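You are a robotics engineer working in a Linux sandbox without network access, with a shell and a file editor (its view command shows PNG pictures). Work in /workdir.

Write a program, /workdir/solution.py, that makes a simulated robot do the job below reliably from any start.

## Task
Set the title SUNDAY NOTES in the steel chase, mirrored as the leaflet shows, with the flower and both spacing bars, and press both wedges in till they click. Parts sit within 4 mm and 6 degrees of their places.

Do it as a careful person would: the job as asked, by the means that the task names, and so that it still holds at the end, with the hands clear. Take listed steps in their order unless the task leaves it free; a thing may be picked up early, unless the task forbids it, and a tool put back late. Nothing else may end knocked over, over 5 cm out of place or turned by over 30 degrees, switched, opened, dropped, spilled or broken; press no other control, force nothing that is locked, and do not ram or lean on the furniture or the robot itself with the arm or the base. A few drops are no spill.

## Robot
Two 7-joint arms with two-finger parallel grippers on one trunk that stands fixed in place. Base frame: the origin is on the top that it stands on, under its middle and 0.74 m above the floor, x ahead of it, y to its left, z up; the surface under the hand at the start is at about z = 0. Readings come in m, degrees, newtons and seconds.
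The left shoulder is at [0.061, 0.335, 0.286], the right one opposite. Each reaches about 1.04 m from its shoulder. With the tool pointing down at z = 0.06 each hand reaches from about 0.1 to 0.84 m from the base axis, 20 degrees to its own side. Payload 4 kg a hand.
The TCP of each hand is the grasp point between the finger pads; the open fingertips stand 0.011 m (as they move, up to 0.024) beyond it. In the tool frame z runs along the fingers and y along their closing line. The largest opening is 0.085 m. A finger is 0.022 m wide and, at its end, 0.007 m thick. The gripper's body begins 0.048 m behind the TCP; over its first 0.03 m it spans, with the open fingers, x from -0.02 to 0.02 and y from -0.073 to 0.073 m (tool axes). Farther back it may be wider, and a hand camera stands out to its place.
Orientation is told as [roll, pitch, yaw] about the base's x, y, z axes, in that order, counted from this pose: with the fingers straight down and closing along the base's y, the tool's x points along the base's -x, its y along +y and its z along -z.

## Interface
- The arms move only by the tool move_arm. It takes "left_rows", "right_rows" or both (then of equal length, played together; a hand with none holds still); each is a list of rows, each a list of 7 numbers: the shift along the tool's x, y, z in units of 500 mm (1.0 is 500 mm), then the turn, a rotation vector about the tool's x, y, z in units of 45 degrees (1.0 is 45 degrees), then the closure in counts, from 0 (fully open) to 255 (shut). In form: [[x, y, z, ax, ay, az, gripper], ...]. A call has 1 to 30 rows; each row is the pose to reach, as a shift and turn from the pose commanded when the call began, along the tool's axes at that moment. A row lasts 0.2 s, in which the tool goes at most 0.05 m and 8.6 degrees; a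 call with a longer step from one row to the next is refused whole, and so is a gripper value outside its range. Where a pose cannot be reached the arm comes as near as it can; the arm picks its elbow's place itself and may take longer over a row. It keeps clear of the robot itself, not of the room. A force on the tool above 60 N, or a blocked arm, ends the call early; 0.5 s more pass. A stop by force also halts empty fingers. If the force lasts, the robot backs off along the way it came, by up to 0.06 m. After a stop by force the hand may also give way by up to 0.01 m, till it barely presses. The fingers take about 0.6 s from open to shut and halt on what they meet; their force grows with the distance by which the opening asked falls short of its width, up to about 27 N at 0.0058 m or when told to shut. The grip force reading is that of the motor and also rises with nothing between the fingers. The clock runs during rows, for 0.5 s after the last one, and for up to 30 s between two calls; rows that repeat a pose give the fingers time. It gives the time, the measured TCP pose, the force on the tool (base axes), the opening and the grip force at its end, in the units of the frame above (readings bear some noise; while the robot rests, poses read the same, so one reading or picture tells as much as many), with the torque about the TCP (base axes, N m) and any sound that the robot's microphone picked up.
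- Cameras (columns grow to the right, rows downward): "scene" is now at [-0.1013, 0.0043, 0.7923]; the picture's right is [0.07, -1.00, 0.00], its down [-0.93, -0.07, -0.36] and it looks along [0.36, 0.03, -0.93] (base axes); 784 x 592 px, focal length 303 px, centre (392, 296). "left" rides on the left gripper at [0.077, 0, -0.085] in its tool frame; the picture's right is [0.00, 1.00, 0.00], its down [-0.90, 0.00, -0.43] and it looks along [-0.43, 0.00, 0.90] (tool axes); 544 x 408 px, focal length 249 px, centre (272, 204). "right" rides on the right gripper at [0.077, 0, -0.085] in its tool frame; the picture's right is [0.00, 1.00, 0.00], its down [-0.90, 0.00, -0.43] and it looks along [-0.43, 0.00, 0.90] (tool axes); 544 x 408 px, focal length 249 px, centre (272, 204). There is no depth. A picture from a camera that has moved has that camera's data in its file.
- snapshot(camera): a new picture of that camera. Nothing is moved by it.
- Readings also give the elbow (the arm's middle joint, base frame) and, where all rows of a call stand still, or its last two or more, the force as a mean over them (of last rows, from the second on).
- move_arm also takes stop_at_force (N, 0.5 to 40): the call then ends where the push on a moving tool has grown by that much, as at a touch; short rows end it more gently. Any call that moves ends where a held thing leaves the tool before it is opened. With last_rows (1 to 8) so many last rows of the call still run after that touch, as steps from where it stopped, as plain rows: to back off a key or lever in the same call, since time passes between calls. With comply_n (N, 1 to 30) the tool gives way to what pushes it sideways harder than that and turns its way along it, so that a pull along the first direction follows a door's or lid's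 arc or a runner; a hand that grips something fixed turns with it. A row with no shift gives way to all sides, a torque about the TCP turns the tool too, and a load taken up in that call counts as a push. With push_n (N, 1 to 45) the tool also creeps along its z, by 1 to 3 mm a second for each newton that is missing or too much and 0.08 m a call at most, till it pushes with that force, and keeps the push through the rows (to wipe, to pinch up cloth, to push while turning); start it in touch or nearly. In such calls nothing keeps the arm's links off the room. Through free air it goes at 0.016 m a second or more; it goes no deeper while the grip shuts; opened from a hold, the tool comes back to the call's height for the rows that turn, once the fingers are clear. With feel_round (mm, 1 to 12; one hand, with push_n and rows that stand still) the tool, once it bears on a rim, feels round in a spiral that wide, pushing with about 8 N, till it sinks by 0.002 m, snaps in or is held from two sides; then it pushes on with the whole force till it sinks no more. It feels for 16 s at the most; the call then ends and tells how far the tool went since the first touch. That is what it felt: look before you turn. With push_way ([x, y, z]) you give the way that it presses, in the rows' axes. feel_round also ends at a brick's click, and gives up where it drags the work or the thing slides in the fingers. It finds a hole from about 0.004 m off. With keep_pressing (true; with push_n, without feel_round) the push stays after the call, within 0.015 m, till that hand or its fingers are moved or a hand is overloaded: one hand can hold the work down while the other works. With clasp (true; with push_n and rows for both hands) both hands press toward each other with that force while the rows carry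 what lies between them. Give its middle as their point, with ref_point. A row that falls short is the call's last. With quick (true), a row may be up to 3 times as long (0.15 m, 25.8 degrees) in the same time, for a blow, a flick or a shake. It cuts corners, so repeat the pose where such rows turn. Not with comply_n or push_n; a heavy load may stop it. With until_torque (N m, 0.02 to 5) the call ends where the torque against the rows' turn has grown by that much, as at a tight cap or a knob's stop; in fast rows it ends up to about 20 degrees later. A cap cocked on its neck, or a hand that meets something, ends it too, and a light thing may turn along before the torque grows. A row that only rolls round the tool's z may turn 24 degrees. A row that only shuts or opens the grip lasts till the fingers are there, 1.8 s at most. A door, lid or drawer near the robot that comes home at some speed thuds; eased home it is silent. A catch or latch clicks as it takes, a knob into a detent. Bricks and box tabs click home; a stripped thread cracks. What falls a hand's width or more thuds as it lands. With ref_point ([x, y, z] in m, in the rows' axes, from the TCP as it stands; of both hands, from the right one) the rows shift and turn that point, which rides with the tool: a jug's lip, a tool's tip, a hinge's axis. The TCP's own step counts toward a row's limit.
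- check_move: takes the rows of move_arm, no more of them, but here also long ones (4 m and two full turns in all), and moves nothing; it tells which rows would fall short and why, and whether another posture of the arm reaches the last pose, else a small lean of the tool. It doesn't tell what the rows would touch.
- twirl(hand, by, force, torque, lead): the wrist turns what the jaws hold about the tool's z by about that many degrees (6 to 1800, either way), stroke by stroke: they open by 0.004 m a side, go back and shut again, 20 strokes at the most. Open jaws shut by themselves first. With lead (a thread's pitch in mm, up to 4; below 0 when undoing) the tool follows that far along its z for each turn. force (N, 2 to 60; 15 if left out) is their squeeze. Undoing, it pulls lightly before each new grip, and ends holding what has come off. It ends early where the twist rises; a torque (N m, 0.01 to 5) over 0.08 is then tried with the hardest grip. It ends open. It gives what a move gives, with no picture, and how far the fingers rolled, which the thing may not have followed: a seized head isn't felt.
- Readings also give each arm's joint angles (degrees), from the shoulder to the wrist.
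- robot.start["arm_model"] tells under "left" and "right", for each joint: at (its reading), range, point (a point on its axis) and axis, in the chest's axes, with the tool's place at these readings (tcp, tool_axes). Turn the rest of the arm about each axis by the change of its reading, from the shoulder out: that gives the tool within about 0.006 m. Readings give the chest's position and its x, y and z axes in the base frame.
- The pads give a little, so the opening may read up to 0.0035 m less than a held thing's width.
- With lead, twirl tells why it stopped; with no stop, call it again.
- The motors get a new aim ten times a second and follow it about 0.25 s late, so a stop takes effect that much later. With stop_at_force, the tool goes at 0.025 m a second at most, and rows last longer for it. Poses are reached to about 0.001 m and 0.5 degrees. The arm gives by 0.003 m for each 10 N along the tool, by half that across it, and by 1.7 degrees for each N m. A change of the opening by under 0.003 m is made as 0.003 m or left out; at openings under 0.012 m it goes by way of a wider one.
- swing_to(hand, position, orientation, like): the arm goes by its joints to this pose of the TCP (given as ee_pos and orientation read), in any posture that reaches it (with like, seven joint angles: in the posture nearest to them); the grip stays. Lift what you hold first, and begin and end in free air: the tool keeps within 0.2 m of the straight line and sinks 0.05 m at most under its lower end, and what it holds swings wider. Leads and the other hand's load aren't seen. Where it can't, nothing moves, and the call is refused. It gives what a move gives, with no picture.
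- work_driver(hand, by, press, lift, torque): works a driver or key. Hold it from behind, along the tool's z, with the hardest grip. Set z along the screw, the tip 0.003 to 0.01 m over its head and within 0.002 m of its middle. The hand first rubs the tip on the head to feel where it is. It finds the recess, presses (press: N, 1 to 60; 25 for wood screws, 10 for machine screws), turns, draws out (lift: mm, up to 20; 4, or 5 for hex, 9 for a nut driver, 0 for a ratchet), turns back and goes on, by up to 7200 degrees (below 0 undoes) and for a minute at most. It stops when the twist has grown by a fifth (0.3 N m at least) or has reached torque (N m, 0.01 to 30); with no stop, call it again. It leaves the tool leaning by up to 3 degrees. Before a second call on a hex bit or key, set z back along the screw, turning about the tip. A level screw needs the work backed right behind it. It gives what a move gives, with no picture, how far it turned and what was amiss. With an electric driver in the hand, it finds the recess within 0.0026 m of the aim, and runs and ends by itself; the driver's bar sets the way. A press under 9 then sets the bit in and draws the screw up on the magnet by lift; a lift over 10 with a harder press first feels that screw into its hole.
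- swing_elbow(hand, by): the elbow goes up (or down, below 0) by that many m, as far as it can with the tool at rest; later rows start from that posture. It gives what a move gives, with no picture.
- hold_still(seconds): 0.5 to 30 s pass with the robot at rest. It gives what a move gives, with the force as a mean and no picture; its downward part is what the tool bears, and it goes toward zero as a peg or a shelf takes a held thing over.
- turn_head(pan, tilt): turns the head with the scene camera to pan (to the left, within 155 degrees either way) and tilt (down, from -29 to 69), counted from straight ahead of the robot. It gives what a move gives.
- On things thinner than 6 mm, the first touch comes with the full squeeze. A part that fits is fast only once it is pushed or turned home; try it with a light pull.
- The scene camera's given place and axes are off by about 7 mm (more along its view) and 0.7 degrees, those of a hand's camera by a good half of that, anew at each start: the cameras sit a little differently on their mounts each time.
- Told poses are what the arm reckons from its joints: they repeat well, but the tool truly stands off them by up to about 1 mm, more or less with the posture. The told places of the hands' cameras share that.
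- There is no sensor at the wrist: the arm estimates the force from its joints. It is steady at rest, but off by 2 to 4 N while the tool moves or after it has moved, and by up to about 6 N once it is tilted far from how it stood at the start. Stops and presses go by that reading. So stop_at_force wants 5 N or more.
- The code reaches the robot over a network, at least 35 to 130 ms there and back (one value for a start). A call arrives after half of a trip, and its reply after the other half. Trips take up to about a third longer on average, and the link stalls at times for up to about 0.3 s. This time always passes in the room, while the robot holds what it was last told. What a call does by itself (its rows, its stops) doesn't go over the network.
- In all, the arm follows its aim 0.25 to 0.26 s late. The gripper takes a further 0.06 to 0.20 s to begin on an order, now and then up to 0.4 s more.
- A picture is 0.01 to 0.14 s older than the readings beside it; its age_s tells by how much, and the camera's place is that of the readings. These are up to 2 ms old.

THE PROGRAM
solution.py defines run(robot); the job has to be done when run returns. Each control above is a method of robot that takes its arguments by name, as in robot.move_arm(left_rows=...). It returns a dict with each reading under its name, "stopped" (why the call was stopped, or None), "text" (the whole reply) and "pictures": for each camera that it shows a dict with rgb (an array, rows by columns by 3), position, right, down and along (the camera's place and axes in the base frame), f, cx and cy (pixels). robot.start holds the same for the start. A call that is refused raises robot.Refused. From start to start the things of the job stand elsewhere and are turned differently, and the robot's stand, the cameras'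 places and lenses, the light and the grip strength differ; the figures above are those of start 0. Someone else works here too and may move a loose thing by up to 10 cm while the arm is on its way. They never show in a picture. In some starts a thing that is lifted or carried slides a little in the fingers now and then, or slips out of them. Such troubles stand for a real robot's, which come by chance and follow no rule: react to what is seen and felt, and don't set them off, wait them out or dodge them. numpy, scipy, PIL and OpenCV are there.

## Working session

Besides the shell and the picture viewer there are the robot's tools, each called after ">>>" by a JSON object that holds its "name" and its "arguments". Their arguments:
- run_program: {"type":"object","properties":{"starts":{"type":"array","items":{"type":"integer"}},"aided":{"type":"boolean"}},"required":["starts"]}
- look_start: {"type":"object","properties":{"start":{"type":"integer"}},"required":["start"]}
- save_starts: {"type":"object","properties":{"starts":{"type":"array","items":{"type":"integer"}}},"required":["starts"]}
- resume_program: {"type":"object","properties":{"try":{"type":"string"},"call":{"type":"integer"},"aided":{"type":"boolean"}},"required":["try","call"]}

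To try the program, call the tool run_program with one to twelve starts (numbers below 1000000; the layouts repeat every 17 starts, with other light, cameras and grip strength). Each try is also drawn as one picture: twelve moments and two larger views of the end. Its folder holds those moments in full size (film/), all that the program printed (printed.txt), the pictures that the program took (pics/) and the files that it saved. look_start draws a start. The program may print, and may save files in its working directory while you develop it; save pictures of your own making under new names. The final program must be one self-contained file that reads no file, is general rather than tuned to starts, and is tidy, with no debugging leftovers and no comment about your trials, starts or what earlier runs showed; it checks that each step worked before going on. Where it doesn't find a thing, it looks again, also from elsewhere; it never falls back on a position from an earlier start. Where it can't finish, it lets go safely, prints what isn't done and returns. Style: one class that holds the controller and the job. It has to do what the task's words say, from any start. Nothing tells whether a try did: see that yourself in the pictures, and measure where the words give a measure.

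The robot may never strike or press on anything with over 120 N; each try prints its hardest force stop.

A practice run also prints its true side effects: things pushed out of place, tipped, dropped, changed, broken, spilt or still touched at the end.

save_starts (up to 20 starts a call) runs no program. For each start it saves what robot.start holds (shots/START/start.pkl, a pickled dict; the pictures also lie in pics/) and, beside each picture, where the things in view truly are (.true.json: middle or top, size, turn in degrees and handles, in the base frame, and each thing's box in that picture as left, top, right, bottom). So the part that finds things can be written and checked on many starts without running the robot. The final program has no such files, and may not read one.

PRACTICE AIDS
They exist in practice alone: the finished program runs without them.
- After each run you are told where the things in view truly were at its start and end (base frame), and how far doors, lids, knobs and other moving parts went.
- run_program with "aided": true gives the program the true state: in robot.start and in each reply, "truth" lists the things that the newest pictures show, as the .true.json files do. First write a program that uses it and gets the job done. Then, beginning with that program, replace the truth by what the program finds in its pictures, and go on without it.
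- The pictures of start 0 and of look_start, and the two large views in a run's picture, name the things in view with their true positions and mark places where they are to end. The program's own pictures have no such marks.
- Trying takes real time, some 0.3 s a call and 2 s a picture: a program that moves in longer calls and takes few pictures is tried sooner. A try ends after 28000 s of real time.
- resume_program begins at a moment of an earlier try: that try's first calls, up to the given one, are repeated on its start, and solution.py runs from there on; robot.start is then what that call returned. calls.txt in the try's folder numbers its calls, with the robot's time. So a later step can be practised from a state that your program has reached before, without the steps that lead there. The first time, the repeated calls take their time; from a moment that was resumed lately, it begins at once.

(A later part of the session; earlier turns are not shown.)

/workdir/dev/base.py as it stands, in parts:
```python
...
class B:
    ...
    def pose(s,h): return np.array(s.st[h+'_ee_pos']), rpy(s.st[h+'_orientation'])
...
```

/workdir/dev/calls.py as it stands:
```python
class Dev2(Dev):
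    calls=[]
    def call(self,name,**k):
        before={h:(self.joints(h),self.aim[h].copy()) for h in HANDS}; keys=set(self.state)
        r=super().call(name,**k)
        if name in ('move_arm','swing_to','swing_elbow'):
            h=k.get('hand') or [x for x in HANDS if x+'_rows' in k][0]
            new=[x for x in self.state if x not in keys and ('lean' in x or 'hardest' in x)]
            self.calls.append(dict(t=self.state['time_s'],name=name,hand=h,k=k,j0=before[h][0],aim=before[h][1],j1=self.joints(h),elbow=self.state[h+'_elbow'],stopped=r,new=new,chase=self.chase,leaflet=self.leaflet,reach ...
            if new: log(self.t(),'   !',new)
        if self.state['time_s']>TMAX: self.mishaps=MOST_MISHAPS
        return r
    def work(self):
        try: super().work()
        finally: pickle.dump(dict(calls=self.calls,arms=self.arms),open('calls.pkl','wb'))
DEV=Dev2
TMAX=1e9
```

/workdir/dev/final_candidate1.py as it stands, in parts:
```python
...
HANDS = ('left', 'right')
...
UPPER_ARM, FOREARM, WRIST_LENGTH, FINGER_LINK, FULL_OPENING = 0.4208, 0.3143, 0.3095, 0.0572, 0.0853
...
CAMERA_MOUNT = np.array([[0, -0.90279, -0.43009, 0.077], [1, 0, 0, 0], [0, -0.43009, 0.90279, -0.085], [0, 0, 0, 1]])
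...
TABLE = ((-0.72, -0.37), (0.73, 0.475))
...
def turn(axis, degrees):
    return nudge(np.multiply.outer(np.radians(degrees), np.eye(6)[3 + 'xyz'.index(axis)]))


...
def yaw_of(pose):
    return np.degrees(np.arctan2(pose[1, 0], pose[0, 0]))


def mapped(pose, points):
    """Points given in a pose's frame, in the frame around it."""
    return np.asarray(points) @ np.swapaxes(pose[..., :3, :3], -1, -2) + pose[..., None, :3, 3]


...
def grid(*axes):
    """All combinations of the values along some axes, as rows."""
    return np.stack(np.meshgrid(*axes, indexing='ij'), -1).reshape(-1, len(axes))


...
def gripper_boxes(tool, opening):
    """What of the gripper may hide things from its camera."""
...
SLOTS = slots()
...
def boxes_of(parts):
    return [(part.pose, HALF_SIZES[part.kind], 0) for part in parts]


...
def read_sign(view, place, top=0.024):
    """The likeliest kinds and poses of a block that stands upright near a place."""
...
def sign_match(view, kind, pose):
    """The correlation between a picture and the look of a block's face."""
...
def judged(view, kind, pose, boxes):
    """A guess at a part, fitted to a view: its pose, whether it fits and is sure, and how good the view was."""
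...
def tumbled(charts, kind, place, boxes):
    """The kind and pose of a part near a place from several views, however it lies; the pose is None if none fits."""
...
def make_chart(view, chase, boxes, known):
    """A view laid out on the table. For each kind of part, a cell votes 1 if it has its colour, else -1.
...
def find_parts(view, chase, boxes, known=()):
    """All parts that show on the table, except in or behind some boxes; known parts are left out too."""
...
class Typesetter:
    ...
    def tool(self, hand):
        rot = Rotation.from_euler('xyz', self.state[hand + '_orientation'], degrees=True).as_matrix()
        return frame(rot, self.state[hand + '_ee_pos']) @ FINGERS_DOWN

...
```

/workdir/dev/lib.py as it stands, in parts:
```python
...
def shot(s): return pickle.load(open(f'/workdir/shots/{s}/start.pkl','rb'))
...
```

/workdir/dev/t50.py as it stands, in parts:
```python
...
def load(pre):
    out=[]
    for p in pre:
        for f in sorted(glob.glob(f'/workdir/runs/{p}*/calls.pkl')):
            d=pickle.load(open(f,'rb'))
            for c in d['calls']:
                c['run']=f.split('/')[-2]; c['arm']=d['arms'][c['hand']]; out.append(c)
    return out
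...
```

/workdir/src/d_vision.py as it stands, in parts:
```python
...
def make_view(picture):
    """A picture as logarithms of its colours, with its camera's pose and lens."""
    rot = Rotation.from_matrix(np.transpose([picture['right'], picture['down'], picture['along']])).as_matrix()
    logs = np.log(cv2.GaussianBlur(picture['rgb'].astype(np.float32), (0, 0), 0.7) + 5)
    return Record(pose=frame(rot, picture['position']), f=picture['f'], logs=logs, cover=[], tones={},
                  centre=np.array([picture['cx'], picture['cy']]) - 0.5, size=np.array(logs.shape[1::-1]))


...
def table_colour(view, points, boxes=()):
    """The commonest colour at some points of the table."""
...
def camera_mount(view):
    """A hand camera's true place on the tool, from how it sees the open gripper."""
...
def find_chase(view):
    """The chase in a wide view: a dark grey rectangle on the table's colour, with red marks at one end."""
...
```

View /workdir/dev/m1.png

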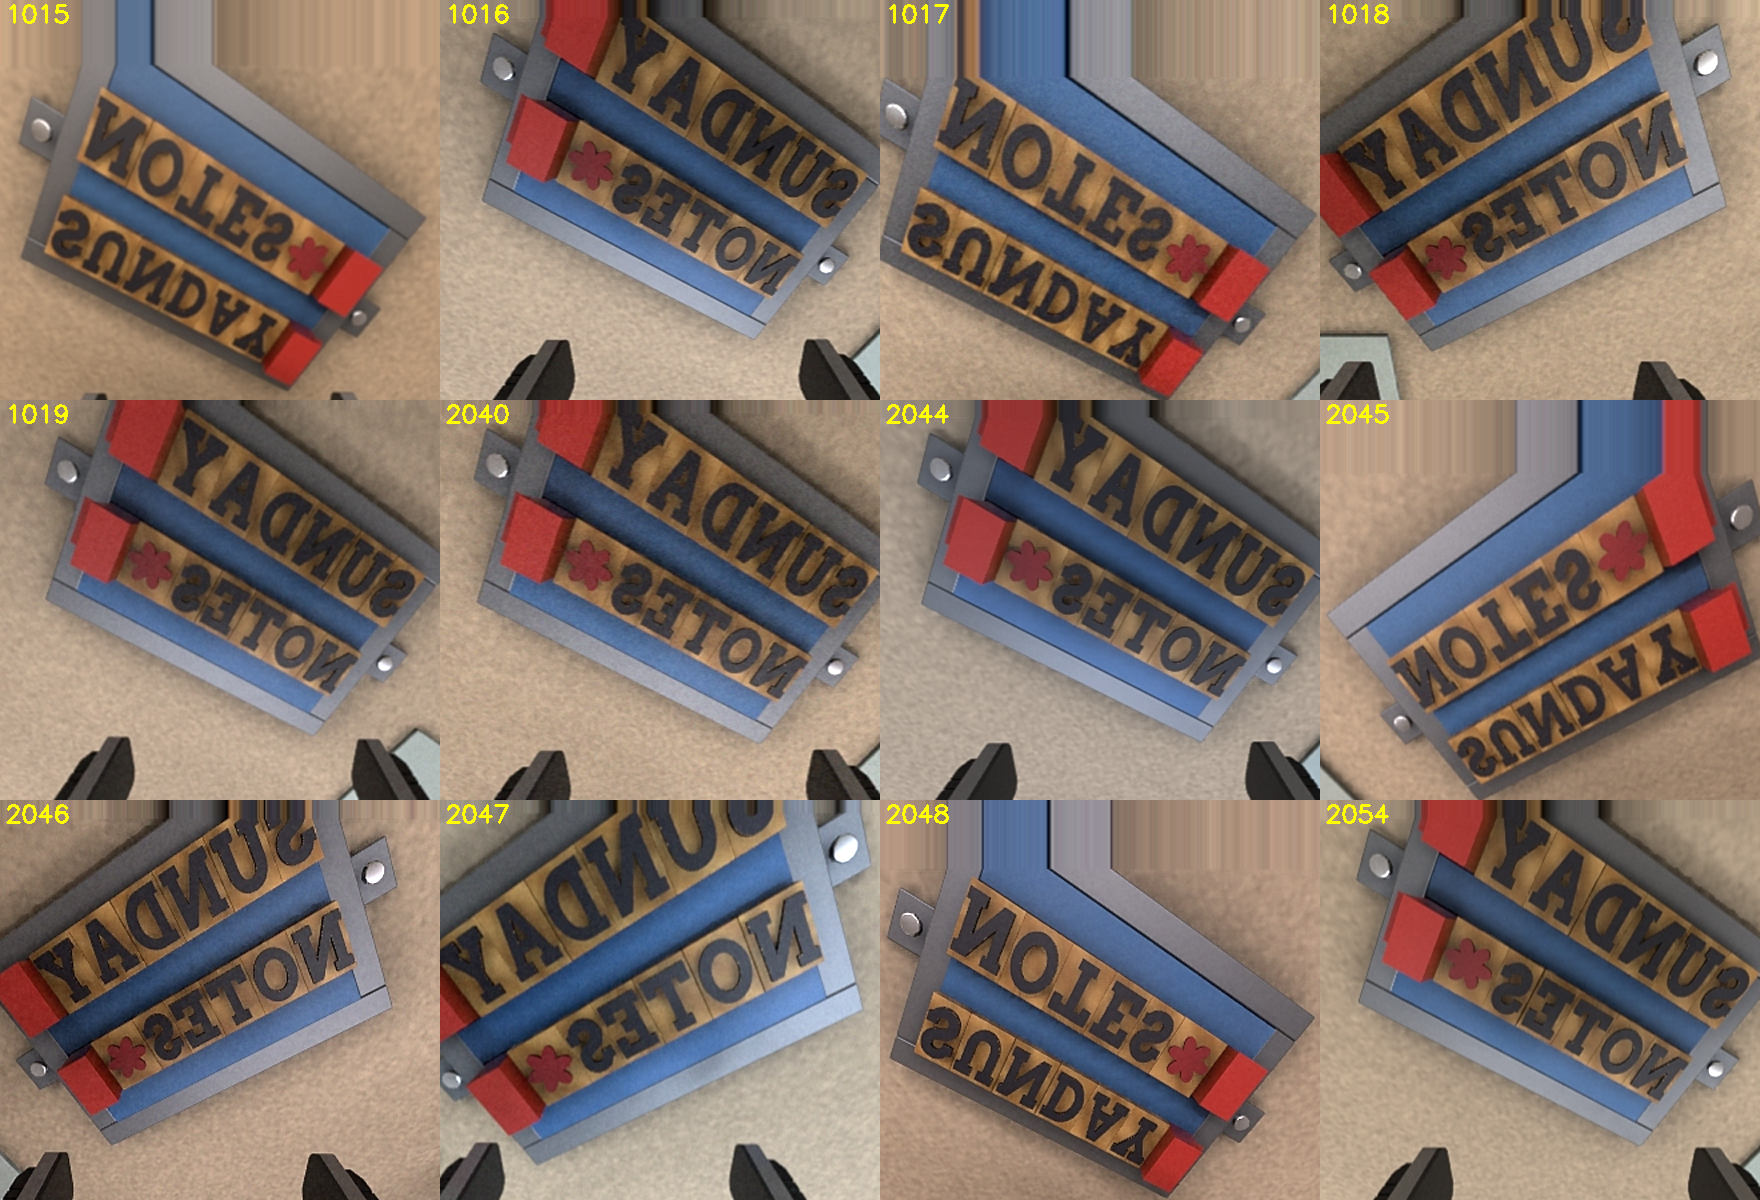

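```bash
cd /workdir && sed -n 211,350p src/d_vparts.py; cat dev/trace.py; cat dev/lib.py; cp -r src dev/src_before_e23; python dev/build.py dev/trace.py dev/calls.py
```

```text
def identify(chart, kind, place, boxes):
    """The part that rests near a place."""
    view = chart.view
    if view.f / norm(view.pose[:3, 3] - place) < LEAST_SCALE:
        return Record(kind=kind, pose=match_outline(chart, kind, place)[0], sure=False, quality=0)
    if kind == 'block':
        fits = [fit for fit in (judged(view, *guess, boxes) for guess in read_sign(view, place)) if fit.fits]
        if fits:
            return max(fits, key=lambda fit: fit.merit)
    poses = match_outline(chart, kind, place)
    if kind != 'bar':
        poses += [pose @ turn('x', 180) for pose in poses if abs(pose[2, 2]) < 0.5]
    return max((judged(view, kind, pose, boxes) for pose in poses), key=lambda fit: fit.merit)


def leaning_poses(kind, place):
    """The ways in which a part may lean on something at a place."""
    if kind == 'bar':
        yaw, pitch, roll = grid(np.arange(0, 180, 4), np.arange(-15, 16, 7.5), np.arange(0, 180, 30)).T
        return shift(*place) @ turn('z', yaw) @ turn('y', pitch) @ turn('x', roll)
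    yaw, roll = grid(np.arange(0, 180, 10), np.arange(0, 180, 15)).T
    return np.concatenate([shift(*place) @ turn('z', yaw) @ turn('x', roll) @ turn(axis, 90) for axis in 'xyz'])


def match_leaning(charts, kind, place):
    """The likeliest leaning poses of a part near a place, each set where the views' rays to it meet."""
    scores, poses = map(np.array, zip(*(slid(chart, kind, leaning_poses(kind, place)) for chart in charts)))
    scores, eyes, chosen = scores.sum(0), np.array([chart.view.pose[:3, 3] for chart in charts]), []
    for _ in range(6):
        best = poses[:, scores.argmax()]
        rays = unit(best[:, :3, 3] - eyes)
        across = np.eye(3) - rays[:, :, None] * rays[:, None]
        chosen.append(frame(best[0, :3, :3], np.linalg.solve(across.sum(0), np.einsum('vij,vj', across, eyes))))
        scores[np.abs((poses[0, :, :3, :3] * best[0, :3, :3]).sum(1)).min(1) > 0.92] = -np.inf
    return chosen


def tumbled(charts, kind, place, boxes):
    """The kind and pose of a part near a place from several views, however it lies; the pose is None if none fits."""
    views, sigma = [chart.view for chart in charts], np.array([0.005] * 3 + [0.2] * 3)

    def beside(pose):
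        return max(0, gap(np.array([(*place[:2], pose[2, 3])]), 0.002, [(pose, HALF_SIZES[kind], 0)]))

    def rated(guess):
        pose, share = fit_part(views, kind, guess, sigma, boxes)
        cover = np.mean([overlap(view, kind, pose, boxes, charts[0].alike[kind]) for view in views])
        sunk = max(0, -0.003 - corners_of(kind, pose)[:, 2].min())
        return (share + 2 * cover) / 3 - 20 * (sunk + beside(pose)) + 0.03 * (np.abs(pose[2, :3]).max() > 0.98), pose

    guesses = [*match_outline(charts[0], kind, place), *match_leaning(charts, kind, place)]
    flips = turn('x', [0, 180] if kind == 'wedge' else [0])
    merit, pose = max((rated(guess @ flip) for guess in guesses for flip in flips), key=lambda fit: fit[0])
    if kind == 'block':
        for letter, guess in read_sign(views[0], pose[:3, 3], max(0.024, pose[2, 3] + 0.0105)):
            upright, share = fit_part(views, letter, guess, sigma, boxes)
            if share > 0.55 and not beside(upright) and min(sign_match(view, letter, upright) for view in views) > 0.7:
                return letter, levelled(letter, upright)
        pose = max((rated(guess)[1] for guess in pose @ turn('y', [0, 90, 180, 270])),
                   key=lambda pose: max(face_ink(view, pose) for view in views) + pose[2, 2] / 50)
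    if kind == 'bar' and pose[2, 2] < 0:
        pose = pose @ turn('x', 180)
    return kind, levelled(kind, pose) if merit > 0.7 else None


def blobs(mask):
    """The connected pieces of a mask, largest first, each as the indices of its cells."""
    _, labels, stats, _ = cv2.connectedComponentsWithStats(mask)
    cells = np.argwhere(labels)
    order = 1 + np.argsort(-stats[1:, cv2.CC_STAT_AREA])
    return [cells[labels[tuple(cells.T)] == label] for label in order[:40]]


def colour_masks(chart, seen):
    """Which cells of a chart show a block, a wedge or a bar."""
    pixels = np.float32(project(chart.view, chart.places))
    wood, red, blue, dark = (cv2.remap(tone(chart.view, name), pixels, None, cv2.INTER_LINEAR)
                             for name in ('wood', 'red', 'blue', 'dark'))
    tinted, reddish = seen & (red < 0.55) & (wood > 1.4 * red), np.uint8(seen & (red > 0.55))
    plain = tinted & (wood > np.maximum(0.22, 0.25 * dark))
    near_wood = cv2.dilate(np.uint8(plain & (chart.votes['block'] > 0)), np.ones((15, 15)))
    wooden = near_wood * (tinted & (wood > 0.12)) | plain
    for cells in blobs(reddish):
        if len(cells) * CHART_CELL ** 2 < FLOWER_AREA:
            wooden[tuple(cells.T)], reddish[tuple(cells.T)] = 1, 0
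    wooden = cv2.morphologyEx(wooden, cv2.MORPH_CLOSE, cv2.getStructuringElement(cv2.MORPH_ELLIPSE, (9, 9)))
    wooden = cv2.morphologyEx(wooden, cv2.MORPH_OPEN, np.ones((5, 5)))
    for cells in blobs(wooden):
        if cells.min() < 10 or (wooden.shape - cells).min() < 10:
            wooden[tuple(cells.T)] = 0
    return {'wedge': reddish, 'block': wooden, 'bar': np.uint8(seen & (blue > 0.65))}


def make_chart(view, chase, boxes, known):
    """A view laid out on the table. For each kind of part, a cell votes 1 if it has its colour, else -1.

    Cells do not vote if they are hidden, or show a known thing that may look alike.
    """
    pose = chase @ shift(*TABLE[0], CHART_HEIGHT)
    axes = [np.arange(0, high - low, CHART_CELL) for low, high in zip(*TABLE)]
    places = mapped(pose, grid(*axes, [0])).reshape(len(axes[0]), -1, 3)
    marks = [(chase @ shift(*np.mean(mark, 0), RIM), (*np.ptp(mark, axis=0) / 2, 0), 0.003) for mark in RED_MARKS]
    coarse = places[1::3, 1::3]
    seen = visible(view, coarse, boxes) & (unit(view.pose[:3, 3] - coarse)[..., 2] > 0.4)
    seen, unmarked = (cv2.erode(cv2.resize(np.uint8(mask), places.shape[1::-1], interpolation=cv2.INTER_NEAREST), None)
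                      for mask in (seen, seen & visible(view, coarse, marks)))
    votes = {'wedge': np.float32(unmarked), 'block': np.float32(unmarked), 'bar': np.float32(seen)}
    chart = Record(view=view, pose=pose, places=places, votes=votes, alike={'wedge': marks, 'block': [], 'bar': []})
    for part in known:
        kinds = {'*': ['block', 'wedge'], 'wedge': ['block', 'wedge'], 'bar': ['bar']}.get(part.kind, ['block'])
        strike(chart, part, kinds, 0)
        for kind in kinds:
            chart.alike[kind] += boxes_of([part])
    for kind, mask in colour_masks(chart, seen > 0).items():
        votes[kind] *= 2.0 * mask - 1
    return chart


def strike(chart, part, kinds, vote):
    """Sets the votes of the cells that a part covers."""
    corners = np.int32(np.round(shadow(chart, part.kind, part.pose)))
    for kind in kinds:
        cv2.fillConvexPoly(chart.votes[kind], corners, vote)
        cv2.polylines(chart.votes[kind], [corners], True, vote, 3)


def find_parts(view, chase, boxes, known=()):
    """All parts that show on the table, except in or behind some boxes; known parts are left out too."""
    chart, parts = make_chart(view, chase, boxes, known), []
    for kind, votes in chart.votes.items():
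        for _ in range(20):
            cells = next(iter(blobs(np.uint8(votes > 0))), [])
            if len(cells) * CHART_CELL ** 2 < LEAST_AREA[kind]:
                break
            cell = cells[norm(cells - cells.mean(0), axis=1).argmin()]
            parts.append(identify(chart, kind, chart.places[tuple(cell)], [*boxes, *boxes_of(known)]))
            strike(chart, parts[-1], chart.votes, -1)
            cv2.circle(votes, cell[::-1].tolist(), 4, -1, -1)
    return parts
import pickle, time, traceback, os
np.set_printoptions(suppress=True,linewidth=200,precision=1)
TN={'letter %s block'%k.lower():k for k in WIDTHS}; TN.update({'flower block':'*','spacing bar':'bar','locking wedge':'wedge'})
LOG=open('trace.txt','w')
def log(*a): print(*a,file=LOG,flush=True)
LAST=[0]
def fit_part(*a,_f=fit_part,**k):
    LAST[0]=_f(*a,**k); return LAST[0]
class Dev(Typesetter):
    n=0; views=[]; clicks=0
    def t(self): return '%4.0f'%self.state['time_s']
    def call(self,name,**k):
        r=super().call(name,**k)
        extra={key:v for key,v in self.state.items() if 'hear' in key}
        if 'push_n' in k: h=[x for x in HANDS if x+'_rows' in k][0]; log(self.t(),'   push',k.get('push_n'),'z %.1f'%(1e3*self.state[h+'_ee_pos'][2]),np.array(self.state[h+'_force']))
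        if r or extra: log(self.t(),'   !',name,(r or '')[:70],extra or '')
        self.clicks+='snap' in str(extra)
        for key in extra: del self.state[key]
        return r
    def view(self,camera,picture=None):
        v=super().view(camera,picture)
        if picture is None: self.n+=1; picture=self.state['pictures'][camera]
        v.n=self.n
        pickle.dump(dict(pic=picture,pose=v.pose,tool=getattr(v,'tool',None),cover=v.cover,colour=self.colours[camera],chase=self.chase,leaflet=self.leaflet,seated=self.seated,parts=self.parts,load=self.load,camera=camera),open('v%03d.pkl'%self.n,'wb'))
        return v
    def rel(self,pose): return (inv(self.chase)@pose)[:3,3]*1e3
    def notice(self,view):
        super().notice(view); log(self.t(),'  v%d:'%view.n,' '.join(p.kind+('' if p.sure else '?') for p in self.parts))
    def examine(self,part):
        log(self.t(),'examine',part.kind,self.rel(part.pose),part.looks); super().examine(part)
    def puzzle_out(self,part,view):
        n=self.n; a=(part.kind,part.pose.copy()); c=time.process_time(); super().puzzle_out(part,view); tr=self.truth(view.camera,part)
        pickle.dump(dict(views=list(range(n,self.n+1)),kind=a[0],pose=a[1],known=[p for p in self.parts if p.sure and p is not part],truth=tr),open('p%03d.pkl'%n,'wb'))
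        log(self.t(),'  PUZZLE v%d-%d'%(n,self.n),a[0],'->',part.kind,part.quality==ALL_ROUND,self.rel(part.pose),np.round(part.pose[2,:3],2).tolist(),'tilt %.0f'%np.degrees(np.arccos(part.pose[2,2].clip(-1,1))),tr and ('true',TN[tr['name']],self.rel(shift(*tr['centre'])),round(tr['tilt'])),'cpu %.0f'%(time.process_time()-c))
    def truth(self,camera,part):
        t=[x for x in self.state.get('truth') or [] if x['name'] in TN and colour_of(TN[x['name']])==colour_of(part.kind)]
        return min(t,key=lambda x:norm(x['centre']-part.pose[:3,3]),default=None)
    def swing(self,hand,stops):
        t=self.state['time_s']; super().swing(hand,stops); log(self.t(),'  swing','LOADED' if self.load[hand] else '',hand,'%.0f s'%(self.state['time_s']-t))
    def take(self,part,hold):
        g=hold.pose@hold.grasp.pose
        log(self.t(),'take',part.kind,hold.hand,self.rel(part.pose),hold.purpose.upper(),'lean %.0f cost %.1f'%(np.degrees(np.arccos(min(1,-g[2,2]))),hold.cost))
        r=super().take(part,hold)
        log(self.t(),'  taken',r,'v%d'%self.n,part.pose[:3,3]*1e3,'tilt %.1f'%np.degrees(np.arccos(min(1,np.abs(part.pose[2,:3]).max()))),'width %.1f'%(1e3*self.state[hold.hand+'_grip_width'])); return r
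    def drag(self,part,hold):
        a=self.rel(part.pose); super().drag(part,hold); self.state={**self.state,**self.robot.snapshot(camera=hold.hand)}; tr=self.truth(hold.hand,part)
        log(self.t(),'DRAG',part.kind,hold.hand,a,'->',self.rel(part.pose),'true',tr and (self.rel(shift(*tr['centre'])),tr['tilt']))
    def put_aside(self,hand,*a):
        super().put_aside(hand,*a); log(self.t(),'  put aside',self.rel(self.parts[-1].pose))
    def measure_load(self,hand,view):
        a=self.load[hand].pose; super().measure_load(hand,view); o=offset(a,self.load[hand].pose); log(self.t(),'  v%d load moved'%view.n,o[:3]*1e3,np.degrees(o[3:]))
    def fit_chase(self,view,pose,*b):
        r=super().fit_chase(view,pose,*b); o=offset(pose,r); log(self.t(),'  v%d chase'%view.n,o[:3]*1e3,'%.2f'%np.degrees(o[5])); return r
    def move(self,hand,corners,*a,**k):
        r=super().move(hand,corners,*a,**k); l=self.load[hand]
        if r and 'short' in r: log('     short:',offset(corners[-1],self.tool(hand))[:3]*1e3,self.joints(hand),np.array(self.state[hand+'_force']),[(k,str(v)[:150]) for k,v in self.state.items() if k not in self.robot.start and not any(w in k for w in ('taken','allow','mean','stopped in'))])
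        if l and k.get('stop_at_force')==15 and l.kind in ('bar','wedge'):
            o=offset(self.chase@SLOTS[self.seated][1],self.tool(hand)@l.pose); log(self.t(),'    at',o[:3]*1e3,np.degrees(o[3:]),'force',np.array(self.state[hand+'_force'])@self.chase[:3,:3])
        return r
    def let_go(self,hand,spare):
        f=np.array(self.state[hand+'_force']); p=super().let_go(hand,spare); o=offset(self.chase@SLOTS[self.seated][1],p.pose)
        if norm(o[:3])<0.02: log(self.t(),'  let go',o[:3]*1e3,np.degrees(o[3:]),'force',f@self.chase[:3,:3])
        return p
    def inspect(self):
        self.quiet=[]; n=self.seated; super().inspect(); q=np.array(self.quiet or [[0]*4]); self.quiet=None
        log(self.t(),'inspect v%d'%self.n,n,'->',self.seated,self.astray,'worst mm %.1f yaw %.1f'%tuple(q[:,:2].max(0)),'share %.2f match %.2f'%tuple(q[:,2:].min(0)))
    def feel(self,hand,seat,goal):
        r=super().feel(hand,seat,goal); log(self.t(),'    felt',r[:3,3]*1e3,'%.2f'%yaw_of(r),'force',np.array(self.state[hand+'_force'])@self.chase[:3,:3]); return r
    quiet=None
    def sits(self,view,index):
        kind,slot=SLOTS[index]; r=super().sits(view,index); p,s=LAST[0]
        if kind not in OUTLINES:
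            if self.quiet is None or (kind=='bar' and not r): log(self.t(),'  v%d sits'%view.n,kind,r)
            return r
        if self.quiet is not None: o=offset(self.chase@slot,p); self.quiet.append((1e3*norm(o[:3]),abs(np.degrees(o[5])),s,sign_match(view,kind,p))); return r
        o=offset(self.chase@slot,p); log(self.t(),'  v%d sits'%view.n,kind,r,o[:3]*1e3,np.degrees(o[3:]),round(s,2),'%.2f'%sign_match(view,kind,p) if kind in OUTLINES else ''); return r
    def attempt(self,step,*a):
        def s(*a):
            try: step(*a)
            except Exception:
                log(self.t(),'TROUBLE',traceback.format_exc().splitlines()[-1][:90],[l.split()[-1] for l in traceback.format_exc().splitlines() if l.startswith('  File')][1:]); raise
        return super().attempt(s,*a)
DEV=Dev
def run(robot):
    d=DEV(robot)
    try: d.work()
    except Exception: log(traceback.format_exc()); print(traceback.format_exc()[-600:])
    T=robot.snapshot(camera='scene').get('truth') or []; E=[]
    for k,s in SLOTS[:d.seated]:
        P=d.chase@s; c=[t for t in T if TN.get(t['name'])==k]
        if c:
            t=min(c,key=lambda t:norm(t['centre']-P[:3,3])); sym=180 if k in REVERSIBLE else 360
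            E.append((1e3*norm(t['centre']-P[:3,3]),abs((t['yaw']-yaw_of(P)+sym/2)%sym-sym/2),t['tilt']))
    print('truth of',len(E),'worst mm/yaw/tilt',np.max(E,0) if E else '','clicks',d.clicks)
    print('seated',d.seated,'time',d.t(),'pictures',d.n,'cpu %.0f'%time.process_time())
import pickle, json, glob, sys, time
for f in sorted(glob.glob('/workdir/src/[a-d]_*.py')): exec(compile(open(f).read(),f,'exec'))
np.set_printoptions(suppress=True,linewidth=170,precision=4)
def shot(s): return pickle.load(open(f'/workdir/shots/{s}/start.pkl','rb'))
def draw(im,view,pts,col=(0,255,0),sc=1):
    for p in project(view,pts): cv2.circle(im,tuple(np.round((p+0.5)*sc-0.5).astype(int).tolist()),1 if sc>1 else 0,col,-1)
2182 lines
```

>>> {"name": "run_program", "arguments": {"starts": [1015,2048], "aided": true}}

```text
start 1015: the program ran to its end; ended at 808 s after 565 calls; force stops 0; side effects: none; picture: runs/051_start1015/film.png
truly, at the start (base frame, m): letter s block middle [0.582, -0.215, 0.012], turned 176.0 degrees; letter u block middle [0.405, 0.13, 0.012], turned 110.0 degrees; letter n block middle [0.182, -0.341, 0.012], turned -177.0 degrees; letter d block middle [0.188, 0.056, 0.012], turned 139.0 degrees; letter a block middle [0.453, 0.297, 0.012], turned 167.0 degrees; letter y block middle [0.133, -0.221, 0.012], turned 165.0 degrees; spacing bar middle [0.317, 0.495, 0.007], turned -59.0 degrees; letter n block middle [0.273, 0.255, 0.017], turned 66.0 degrees; letter o block middle [0.302, -0.402, 0.012], turned -174.0 degrees; letter t block middle [0.194, -0.039, 0.012], turned -37.0 degrees; letter e block middle [0.316, 0.105, 0.016], turned 131.0 degrees; letter s block middle [0.46, 0.196, 0.012], turned -153.0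 degrees; flower block middle [0.381, -0.178, 0.017], turned 136.0 degrees; spacing bar middle [0.423, -0.024, 0.007], turned 123.0 degrees; locking wedge middle [0.485, 0.086, 0.009], turned -171.0 degrees; locking wedge middle [0.349, 0.195, 0.009], turned -176.0 degrees
truly, at the end (base frame, m): letter s block middle [0.289, 0.072, 0.016], turned 90.0 degrees; letter u block middle [0.34, 0.004, 0.016], turned -90.0 degrees; letter n block middle [0.339, 0.028, 0.016], turned -90.0 degrees; letter d block middle [0.34, 0.051, 0.016], turned -90.0 degrees; letter a block middle [0.34, 0.073, 0.016], turned -90.0 degrees; letter y block middle [0.34, 0.097, 0.016], turned -90.0 degrees; spacing bar middle [0.264, 0.05, 0.011], turned -90.0 degrees; letter n block middle [0.289, -0.015, 0.016], turned -90.0 degrees; letter o block middle [0.289, 0.009, 0.016], turned -90.0 degrees; letter t block middle [0.289, 0.032, 0.016], turned -90.0 degrees; letter e block middle [0.289, 0.053, 0.016], turned -90.0 degrees; letter s block middle [0.34, -0.017, 0.016], turned -90.0 degrees; flower block middle [0.289, 0.095, 0.016], turned 90.0 degrees; spacing bar middle [0.314, 0.05, 0.011], turned 90.0 degrees; locking wedge middle [0.289, 0.118, 0.021], turned -90.0 degrees; locking wedge middle [0.339, 0.118, 0.021], turned -90.0 degrees
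Trouble: stopped in row 17 (right hand): the held thing left the tool; the commanded pose is now the measured one
The title is set, and both wedges have clicked.
truth of 16 worst mm/yaw/tilt [1.2 0.  0. ] clicks 2
seated 16 time  808 pictures 110 cpu 122

start 2048: the program ran to its end; ended at 893 s after 593 calls; force stops 0; side effects: none; picture: runs/051_start2048/film.png
truly, at the start (base frame, m): letter s block middle [0.164, -0.047, 0.012], turned 82.0 degrees; letter u block middle [0.429, 0.102, 0.012], turned 83.0 degrees; letter n block middle [0.25, 0.004, 0.016], turned -22.0 degrees; letter d block middle [0.223, 0.487, 0.015], turned -77.0 degrees; letter a block middle [0.325, 0.176, 0.012], turned -96.0 degrees; letter y block middle [0.464, -0.067, 0.012], turned -25.0 degrees; spacing bar middle [0.525, 0.368, 0.007], turned 125.0 degrees; letter n block middle [0.312, 0.279, 0.015], turned -136.0 degrees; letter o block middle [0.403, -0.105, 0.012], turned 42.0 degrees; letter t block middle [0.387, -0.049, 0.012], turned -28.0 degrees; letter e block middle [0.423, 0.173, 0.012], turned -133.0 degrees; letter s block middle [0.161, 0.326, 0.015], turned 168.0 degrees; flower block middle [0.101, -0.115, 0.012], turned -137.0 degrees; spacing bar middle [0.449, -0.256, 0.007], turned 114.0 degrees; locking wedge middle [0.371, 0.038, 0.009], turned 18.0 degrees; locking wedge middle [0.103, 0.065, 0.009], turned 41.0 degrees
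truly, at the end (base frame, m): letter s block middle [0.29, -0.018, 0.016], turned -90.0 degrees; letter u block middle [0.29, 0.003, 0.016], turned -90.0 degrees; letter n block middle [0.29, 0.027, 0.016], turned -90.0 degrees; letter d block middle [0.29, 0.051, 0.016], turned -90.0 degrees; letter a block middle [0.29, 0.073, 0.016], turned -90.0 degrees; letter y block middle [0.29, 0.097, 0.016], turned -90.0 degrees; spacing bar middle [0.214, 0.05, 0.011], turned 90.0 degrees; letter n block middle [0.239, -0.015, 0.016], turned -90.0 degrees; letter o block middle [0.239, 0.009, 0.016], turned -90.0 degrees; letter t block middle [0.239, 0.032, 0.016], turned -90.0 degrees; letter e block middle [0.24, 0.053, 0.016], turned -90.0 degrees; letter s block middle [0.239, 0.072, 0.016], turned -90.0 degrees; flower block middle [0.239, 0.095, 0.016], turned -90.0 degrees; spacing bar middle [0.265, 0.05, 0.011], turned -90.0 degrees; locking wedge middle [0.289, 0.118, 0.021], turned 90.0 degrees; locking wedge middle [0.239, 0.118, 0.021], turned 90.0 degrees
Trouble: stopped in row 10 (right hand): the held thing left the tool; the commanded pose is now the measured one
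Trouble: stopped in row 14 (right hand): the held thing left the tool; the commanded pose is now the measured one
Trouble: the arm fell short
Trouble: the arm fell short
The title is set, and both wedges have clicked.
truth of 16 worst mm/yaw/tilt [1.3 0.  0. ] clicks 2
seated 16 time  892 pictures 116 cpu 133
```

```bash
cd /workdir && ls runs/050_start1015/pics | grep json | wc -l; cat runs/050_start1015/pics/$(ls runs/050_start1015/pics | grep json | sed -n 10p); echo; ls runs/050_start1015/pics | grep png | tr '\n' ' '; sed -n 1,110p src/d_vision.py
```

```text
120
{"position": [0.3431, 0.0757, 0.1772], "right": [0.0216, 0.9851, 0.1709], "down": [0.9897, -0.0452, 0.1356], "along": [0.1412, 0.1662, -0.9759], "f": 249.1, "cx": 272.0, "cy": 204.0, "age_s": 0.039}
000_left.png 000_right.png 000_scene.png 005_scene.png 009_left.png 015_right.png 019_right.png 023_right.png 026_right.png 029_right.png 033_right.png 036_right.png 052_right.png 055_right.png 059_right.png 062_right.png 066_right.png 069_right.png 084_right.png 087_right.png 095_right.png 104_right.png 107_right.png 110_right.png 119_right.png 128_right.png 133_right.png 135_right.png 144_right.png 153_right.png 156_right.png 159_right.png 168_right.png 176_right.png 180_right.png 182_right.png 191_right.png 199_right.png 207_left.png 211_left.png 213_left.png 221_left.png 230_left.png 233_left.png 237_left.png 239_left.png 246_left.png 260_left.png 264_left.png 268_left.png 270_left.png 282_left.png 285_left.png 288_left.png 291_left.png 294_left.png 298_left.png 300_left.png 308_left.png 317_left.png 320_left.png 323_left.png 327_left.png 333_right.png 335_right.png 344_right.png 352_right.png 355_right.png 357_right.png 365_right.png 373_right.png 377_right.png 379_right.png 388_right.png 396_right.png 399_right.png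 401_right.png 410_right.png 418_right.png 421_right.png 423_right.png 432_right.png 440_right.png 443_right.png 446_right.png 453_left.png 455_left.png 463_left.png 476_left.png 480_left.png 483_left.png 486_left.png 489_left.png 492_left.png 497_left.png 499_left.png 513_left.png 515_left.png 524_left.png 537_left.png 540_left.png 543_left.png 546_left.png 550_left.png 552_left.png 565_left.png 568_left.png 571_left.png 574_left.png 578_left.png 580_left.png 594_left.png 597_left.png 600_left.png 603_left.png 606_left.png 610_left.png 612_left.png 619_left.png 632_left.png 

# ---------------------------------------------------------------- pictures

PROBES = nudge(1e-5 * np.eye(6))
WEAKEST_EDGE = 0.025


def make_view(picture):
    """A picture as logarithms of its colours, with its camera's pose and lens."""
    rot = Rotation.from_matrix(np.transpose([picture['right'], picture['down'], picture['along']])).as_matrix()
    logs = np.log(cv2.GaussianBlur(picture['rgb'].astype(np.float32), (0, 0), 0.7) + 5)
    return Record(pose=frame(rot, picture['position']), f=picture['f'], logs=logs, cover=[], tones={},
                  centre=np.array([picture['cx'], picture['cy']]) - 0.5, size=np.array(logs.shape[1::-1]))


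def tone(view, name):
    if name not in view.tones:
        view.tones[name] = view.logs @ np.float32(TONES[name])
    return view.tones[name]


def project(view, points):
    local = (points - view.pose[:3, 3]) @ view.pose[:3, :3]
    return local[..., :2] / np.maximum(local[..., 2:], 1e-3) * view.f + view.centre


def ground(view, pixels, height):
    """Where the rays through some pixels come down to a given height."""
    flat = (np.asarray(pixels) - view.centre) / view.f
    rays = flat @ view.pose[:3, :2].T + view.pose[:3, 2]
    return view.pose[:3, 3] + rays * (height - view.pose[2, 3]) / np.minimum(rays[..., 2:], -1e-3)


def sample(image, pixels):
    return map_coordinates(image, [pixels[..., 1], pixels[..., 0]], order=1, mode='nearest')


def crossing(view, points, box):
    """At which shares of their way the rays to some points enter and leave a box."""
    (pose, half, rounding), eye = box, view.pose[:3, 3]
    start, ray = (eye - pose[:3, 3]) @ pose[:3, :3], (points - eye) @ pose[:3, :3] + 1e-12
    middle, width = -start / ray, np.add(half, rounding) / np.abs(ray)
    return (middle - width).max(-1), (middle + width).min(-1)


def visible(view, points, boxes=()):
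    """Which points lie in the picture, hidden neither by the robot nor by one of the boxes."""
    pixels = project(view, points)
    seen = ((pixels > 2) & (pixels < view.size - 3)).all(-1)
    for box in [*view.cover, *boxes]:
        enter, leave = crossing(view, points, box)
        hidden = seen & (enter < leave) & (enter < 0.995) & (leave > 0)
        if box[2] > 0.03:
            shares = np.linspace(enter[hidden], leave[hidden], 7, axis=-1).clip(0, 1)[..., None]
            hidden[hidden] = gap(shares * points[hidden][:, None] + (1 - shares) * view.pose[:3, 3], 0.002, [box]) < 0
        seen &= ~hidden
    return seen


def table_colour(view, points, boxes=()):
    """The commonest colour at some points of the table."""
    pixels = np.round(project(view, points[visible(view, points, boxes)])).astype(int)
    logs = view.logs[pixels[:, 1], pixels[:, 0]]
    hues = logs - logs.mean(1, keepdims=True)
    alike = norm(hues[:, None] - hues[::max(1, len(hues) // 100)], axis=2) < 0.05
    return np.median(logs[alike[:, alike.sum(0).argmax()]], 0)


def rectangle(low, high, height=0.0):
    return np.array([(low[0], low[1], height), (high[0], low[1], height),
                     (high[0], high[1], height), (low[0], high[1], height)])


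def along(segments, spacing, margin=0.1):
    """Points and directions along line segments."""
    points, ways = [], []
    for start, end in segments:
        count = max(1, int(round(norm(end - start) / spacing)))
        points.append(start + np.outer(margin + (1 - 2 * margin) * (np.arange(count) + 0.5) / count, end - start))
        ways.append(np.tile(unit(end - start), (count, 1)))
    return np.concatenate(points), np.concatenate(ways)


def around(corners, spacing):
    """Points and directions along a closed polygon."""
    return along(zip(corners, np.roll(corners, -1, 0)), spacing)


def silhouette(view, pose, corners):
    """The corners of a convex body that bound it in a view, counter-clockwise as seen."""
    pixels = project(view, mapped(pose, corners)).astype(np.float32)
    return corners[cv2.convexHull(pixels, clockwise=True, returnPoints=False)[:, 0]]


def find_edges(view, pose, name, points, ways, reach):
    """For model points, the nearby picture edges where a tone is higher on the left: pixels, normals, strengths."""
    pixels = project(view, mapped(pose, points))
    tangents = unit(project(view, mapped(pose, points + 1e-4 * ways)) - pixels)
    normals = tangents[:, ::-1] * (1, -1)
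    steps = np.arange(-reach - 1.5, reach + 1.51, 0.5)
    lines = pixels[:, None] + normals[:, None] * steps[:, None]
    strip = np.float32(lines[:, :, None] + tangents[:, None, None] * [[-1], [0], [1]]).reshape(len(lines), -1, 2)
    logs = cv2.remap(view.logs, strip, None, cv2.INTER_LINEAR, borderMode=cv2.BORDER_REPLICATE)
    logs = logs.reshape(len(lines), -1, 3, 3).mean(2)
    profile, rows = logs @ TONES[name], np.arange(len(lines))[:, None]
    slope = profile[:, 2:] - profile[:, :-2]
    rough = (slope * (1 - 0.3 * (steps[1:-1] / reach) ** 2))[:, 2:-2].argmax(1)[:, None] + 2
    colours = np.exp(logs)
    change = colours[:, 2:] - colours[:, :-2]
```

>>> {"name": "save_starts", "arguments": {"starts": [1015,2048]}}

```text
shots/1015: start.pkl, pics/000_scene.true.json, pics/000_right.true.json, pics/000_left.true.json
shots/2048: start.pkl, pics/000_scene.true.json, pics/000_right.true.json, pics/000_left.true.json
```

```bash
cd /workdir && cat > dev/offl.py <<'E'
exec(open('/workdir/dev/lib.py').read())
def plain_views(run,start):
    """views of an unaided try from its pics"""
    S=shot(start); sc=make_view(S['pictures']['scene']); sc.cover=[]
    pts=grid(np.arange(0,0.55,.015),np.arange(-0.3,0.3,.015),[0])
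    sc.logs=sc.logs-table_colour(sc,pts); chase=find_chase(sc)
    mounts,cols,offs={}, {}, {}
    for h in HANDS:
        v=make_view(S['pictures'][h]); v.tool=v.pose@inv(CAMERA_MOUNT); offs[h]=np.array(S[h+'_ee_pos'])-v.tool[:3,3]; v.tool[:3,3]+=offs[h]
        mounts[h]=camera_mount(v)[0]; v.pose=v.tool@mounts[h]; v.cover=gripper_boxes(v.tool,FULL_OPENING)
        axes=[np.arange(l+.015,hh,.015) for l,hh in zip(*TABLE)]
        cols[h]=table_colour(v,mapped(chase,grid(*axes,[0])))
    out={}
    for f in sorted(glob.glob(f'/workdir/runs/{run}/pics/*.json')):
        n,h=f.split('/')[-1][:-5].split('_')
        if h=='scene' or n=='000': continue
        p=json.load(open(f)); p['rgb']=cv2.imread(f[:-4]+'png')[...,::-1]
        v=make_view(p); v.tool=v.pose@inv(CAMERA_MOUNT); v.tool[:3,3]+=offs[h]; v.pose=v.tool@mounts[h]; v.cover=gripper_boxes(v.tool,0.05); v.logs=v.logs-cols[h]; v.rgb=p['rgb']; v.camera=h
        out[int(n)]=v
    return chase,out
E
cat > dev/t61.py <<'E'
exec(open('/workdir/dev/offl.py').read())
chase,V=plain_views('050_start1015',1015)
for n,v in V.items():
    if n>345: break
    for p in find_parts(v,chase,[]):
        if p.kind=='N':
            a=judged(v,'N',p.pose,[]); b=judged(v,'N',p.pose@turn('z',180),[])
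            print(n,v.camera,(p.pose[:3,3]*1e3).round(),'yaw %.0f'%yaw_of(p.pose),'sure',p.sure,'q %.0f'%p.quality,'merit %.3f'%p.merit,'refit %.3f flipped %.3f'%(a.merit,b.merit),'match %.3f %.3f'%(sign_match(v,'N',a.pose),sign_match(v,'N',b.pose)))
E
python dev/t61.py
```

```text
9 left [272. 258.  13.] yaw 66 sure True q 431 merit 1.108 refit 1.105 flipped 1.059 match 0.883 0.848
15 right [272. 258.  14.] yaw 66 sure True q 452 merit 1.125 refit 1.124 flipped 1.079 match 0.892 0.857
29 right [271. 258.  15.] yaw 66 sure True q 394 merit 1.108 refit 1.108 flipped 1.060 match 0.876 0.851
153 right [339.  28.  16.] yaw -90 sure True q 1198 merit 1.062 refit 1.055 flipped 1.011 match 0.847 0.818
191 right [339.  27.  16.] yaw -90 sure True q 1028 merit 0.994 refit 0.995 flipped 0.972 match 0.679 0.657
211 left [ 183. -341.   11.] yaw -175 sure True q 428 merit 1.083 refit 1.089 flipped 1.043 match 0.846 0.803
230 left [339.  27.  15.] yaw -89 sure True q 1504 merit 1.103 refit 1.100 flipped 1.043 match 0.855 0.818
233 left [340.  27.  14.] yaw -90 sure True q 1131 merit 1.092 refit 1.084 flipped 1.029 match 0.847 0.803
237 left [338.  27.  15.] yaw -90 sure True q 1153 merit 1.056 refit 1.055 flipped 1.011 match 0.853 0.818
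260 left [339.  27.  15.] yaw -90 sure True q 1486 merit 1.114 refit 1.113 flipped 1.068 match 0.845 0.792
264 left [341.  26.  13.] yaw -90 sure True q 1118 merit 1.059 refit 1.061 flipped 1.002 match 0.749 0.713
268 left [ 182. -340.   12.] yaw -176 sure True q 859 merit 1.034 refit 1.039 flipped 0.988 match 0.828 0.799
270 left [ 182. -341.   11.] yaw -176 sure True q 897 merit 1.030 refit 1.035 flipped 1.008 match 0.813 0.793
282 left [269. -58.  11.] yaw -101 sure True q 1132 merit 0.989 refit 0.994 flipped 0.955 match 0.773 0.749
285 left [269. -58.  11.] yaw -101 sure True q 1355 merit 0.966 refit 0.971 flipped 0.945 match 0.747 0.728
288 left [268. -58.  11.] yaw -100 sure True q 1193 merit 1.062 refit 1.071 flipped 1.028 match 0.828 0.786
291 left [337.  28.  13.] yaw 90 sure False q 1318 merit 1.021 refit 1.019 flipped 1.090 match 0.670 0.718
291 left [269. -59.  11.] yaw -101 sure True q 1072 merit 1.015 refit 1.027 flipped 0.979 match 0.795 0.763
294 left [269. -58.  11.] yaw -101 sure True q 1317 merit 1.049 refit 1.052 flipped 1.022 match 0.833 0.794
298 left [339.  28.  14.] yaw -90 sure True q 1181 merit 1.124 refit 1.121 flipped 1.072 match 0.853 0.797
300 left [341.  29.  14.] yaw -89 sure True q 1280 merit 1.025 refit 1.025 flipped 0.962 match 0.663 0.626
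300 left [270. -58.  12.] yaw -100 sure True q 1092 merit 0.938 refit 0.943 flipped 0.919 match 0.720 0.704
317 left [289. -13.  13.] yaw 90 sure True q 1073 merit 1.061 refit 1.061 flipped 1.009 match 0.836 0.797
320 left [289. -15.  15.] yaw 91 sure True q 1195 merit 1.107 refit 1.102 flipped 1.043 match 0.866 0.820
320 left [342.  27.  12.] yaw -90 sure True q 1111 merit 1.067 refit 1.076 flipped 1.017 match 0.711 0.721
```

```bash
cd /workdir && cat dev/replay.py | head -30; nproc; ls runs/*/trace.txt | wc -l; cat > dev/t62.py <<'E'
exec(open('/workdir/dev/offl.py').read())
chase,V=plain_views('050_start1015',1015)
views=[V[n] for n in (285,288,291,294)]
for vs in (views,[V[n] for n in (282,285,288,291)]):
    known=[Record(kind=k,pose=chase@s) for k,s in SLOTS[:7]]
    charts=[make_chart(v,chase,[],known) for v in vs]
    k,p=tumbled(charts,'block',np.array([.269,-.058,.012]),boxes_of(known)); print(k,p[:3,3],yaw_of(p))
    print([(k,round(yaw_of(p))) for k,p in read_sign(vs[0],p[:3,3])])
E
python dev/t62.py
```

```text
exec(open('/workdir/dev/lib.py').read())
def loadview(run,n):
    run,_,st=str(run).partition(':'); f=glob.glob(f'/workdir/runs/{int(run):03d}_start{st or "*"}/v{n:03d}.pkl')[0]; e=pickle.load(open(f,'rb'))
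    v=make_view(e['pic']); v.pose=e['pose']; v.tool=e['tool']; v.cover=e['cover']; v.logs=v.logs-e['colour']; v.e=e; return v
def overlay(v,items=(),chase=None,sc=1):
    im=cv2.resize(v.e['pic']['rgb'][...,::-1].copy(),None,fx=sc,fy=sc,interpolation=cv2.INTER_CUBIC)
    for kind,pose in items:
        for n,p,w in part_edges(kind)(v,pose):
            q=mapped(pose,p); s=visible(v,q); draw(im,v,q[s],(0,255,0),sc); draw(im,v,q[~s],(255,0,255),sc)
    if chase is not None:
        for n,p,w in chase_edges(v,chase): draw(im,v,mapped(chase,p),(0,255,255),sc)
    return im
def crop(v,items,at,half=45,sc=4):
    c=project(v,np.array([at]))[0]; im=overlay(v,items,None,sc); return cv2.getRectSubPix(im,(2*half*sc,2*half*sc),tuple((c*sc).tolist()))
def tile(ims,cols,out='/workdir/dev/m1.png'):
    H=max(i.shape[0] for i in ims); W=max(i.shape[1] for i in ims); ims=[cv2.copyMakeBorder(i,0,H-i.shape[0],0,W-i.shape[1],0) for i in ims]
    ims+=[ims[0]*0]*(-len(ims)%cols); cv2.imwrite(out,np.vstack([np.hstack(ims[i:i+cols]) for i in range(0,len(ims),cols)]))
if __name__=='__main__' and sys.argv[0].endswith('replay.py'):
    run=sys.argv[1]; ims=[]
    for n in sys.argv[2:]:
        v=loadview(run,int(n)); items=[(p.kind,p.pose) for p in v.e['parts']]
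        l=v.e['load'].get(v.e['camera'])
        if l: items.append((l.kind,v.tool@l.pose))
        im=overlay(v,items,v.e['chase']); cv2.putText(im,'v'+n,(3,14),0,0.5,(0,255,255)); ims.append(im)
    tile(ims,min(3,len(ims)))
2
149
N [ 0.2689 -0.0582  0.0116] -100.84997781925145
[('N', -100), ('N', 80)]
N [ 0.2688 -0.0582  0.0113] -100.89604283263621
[('N', -100), ('N', 80)]
```

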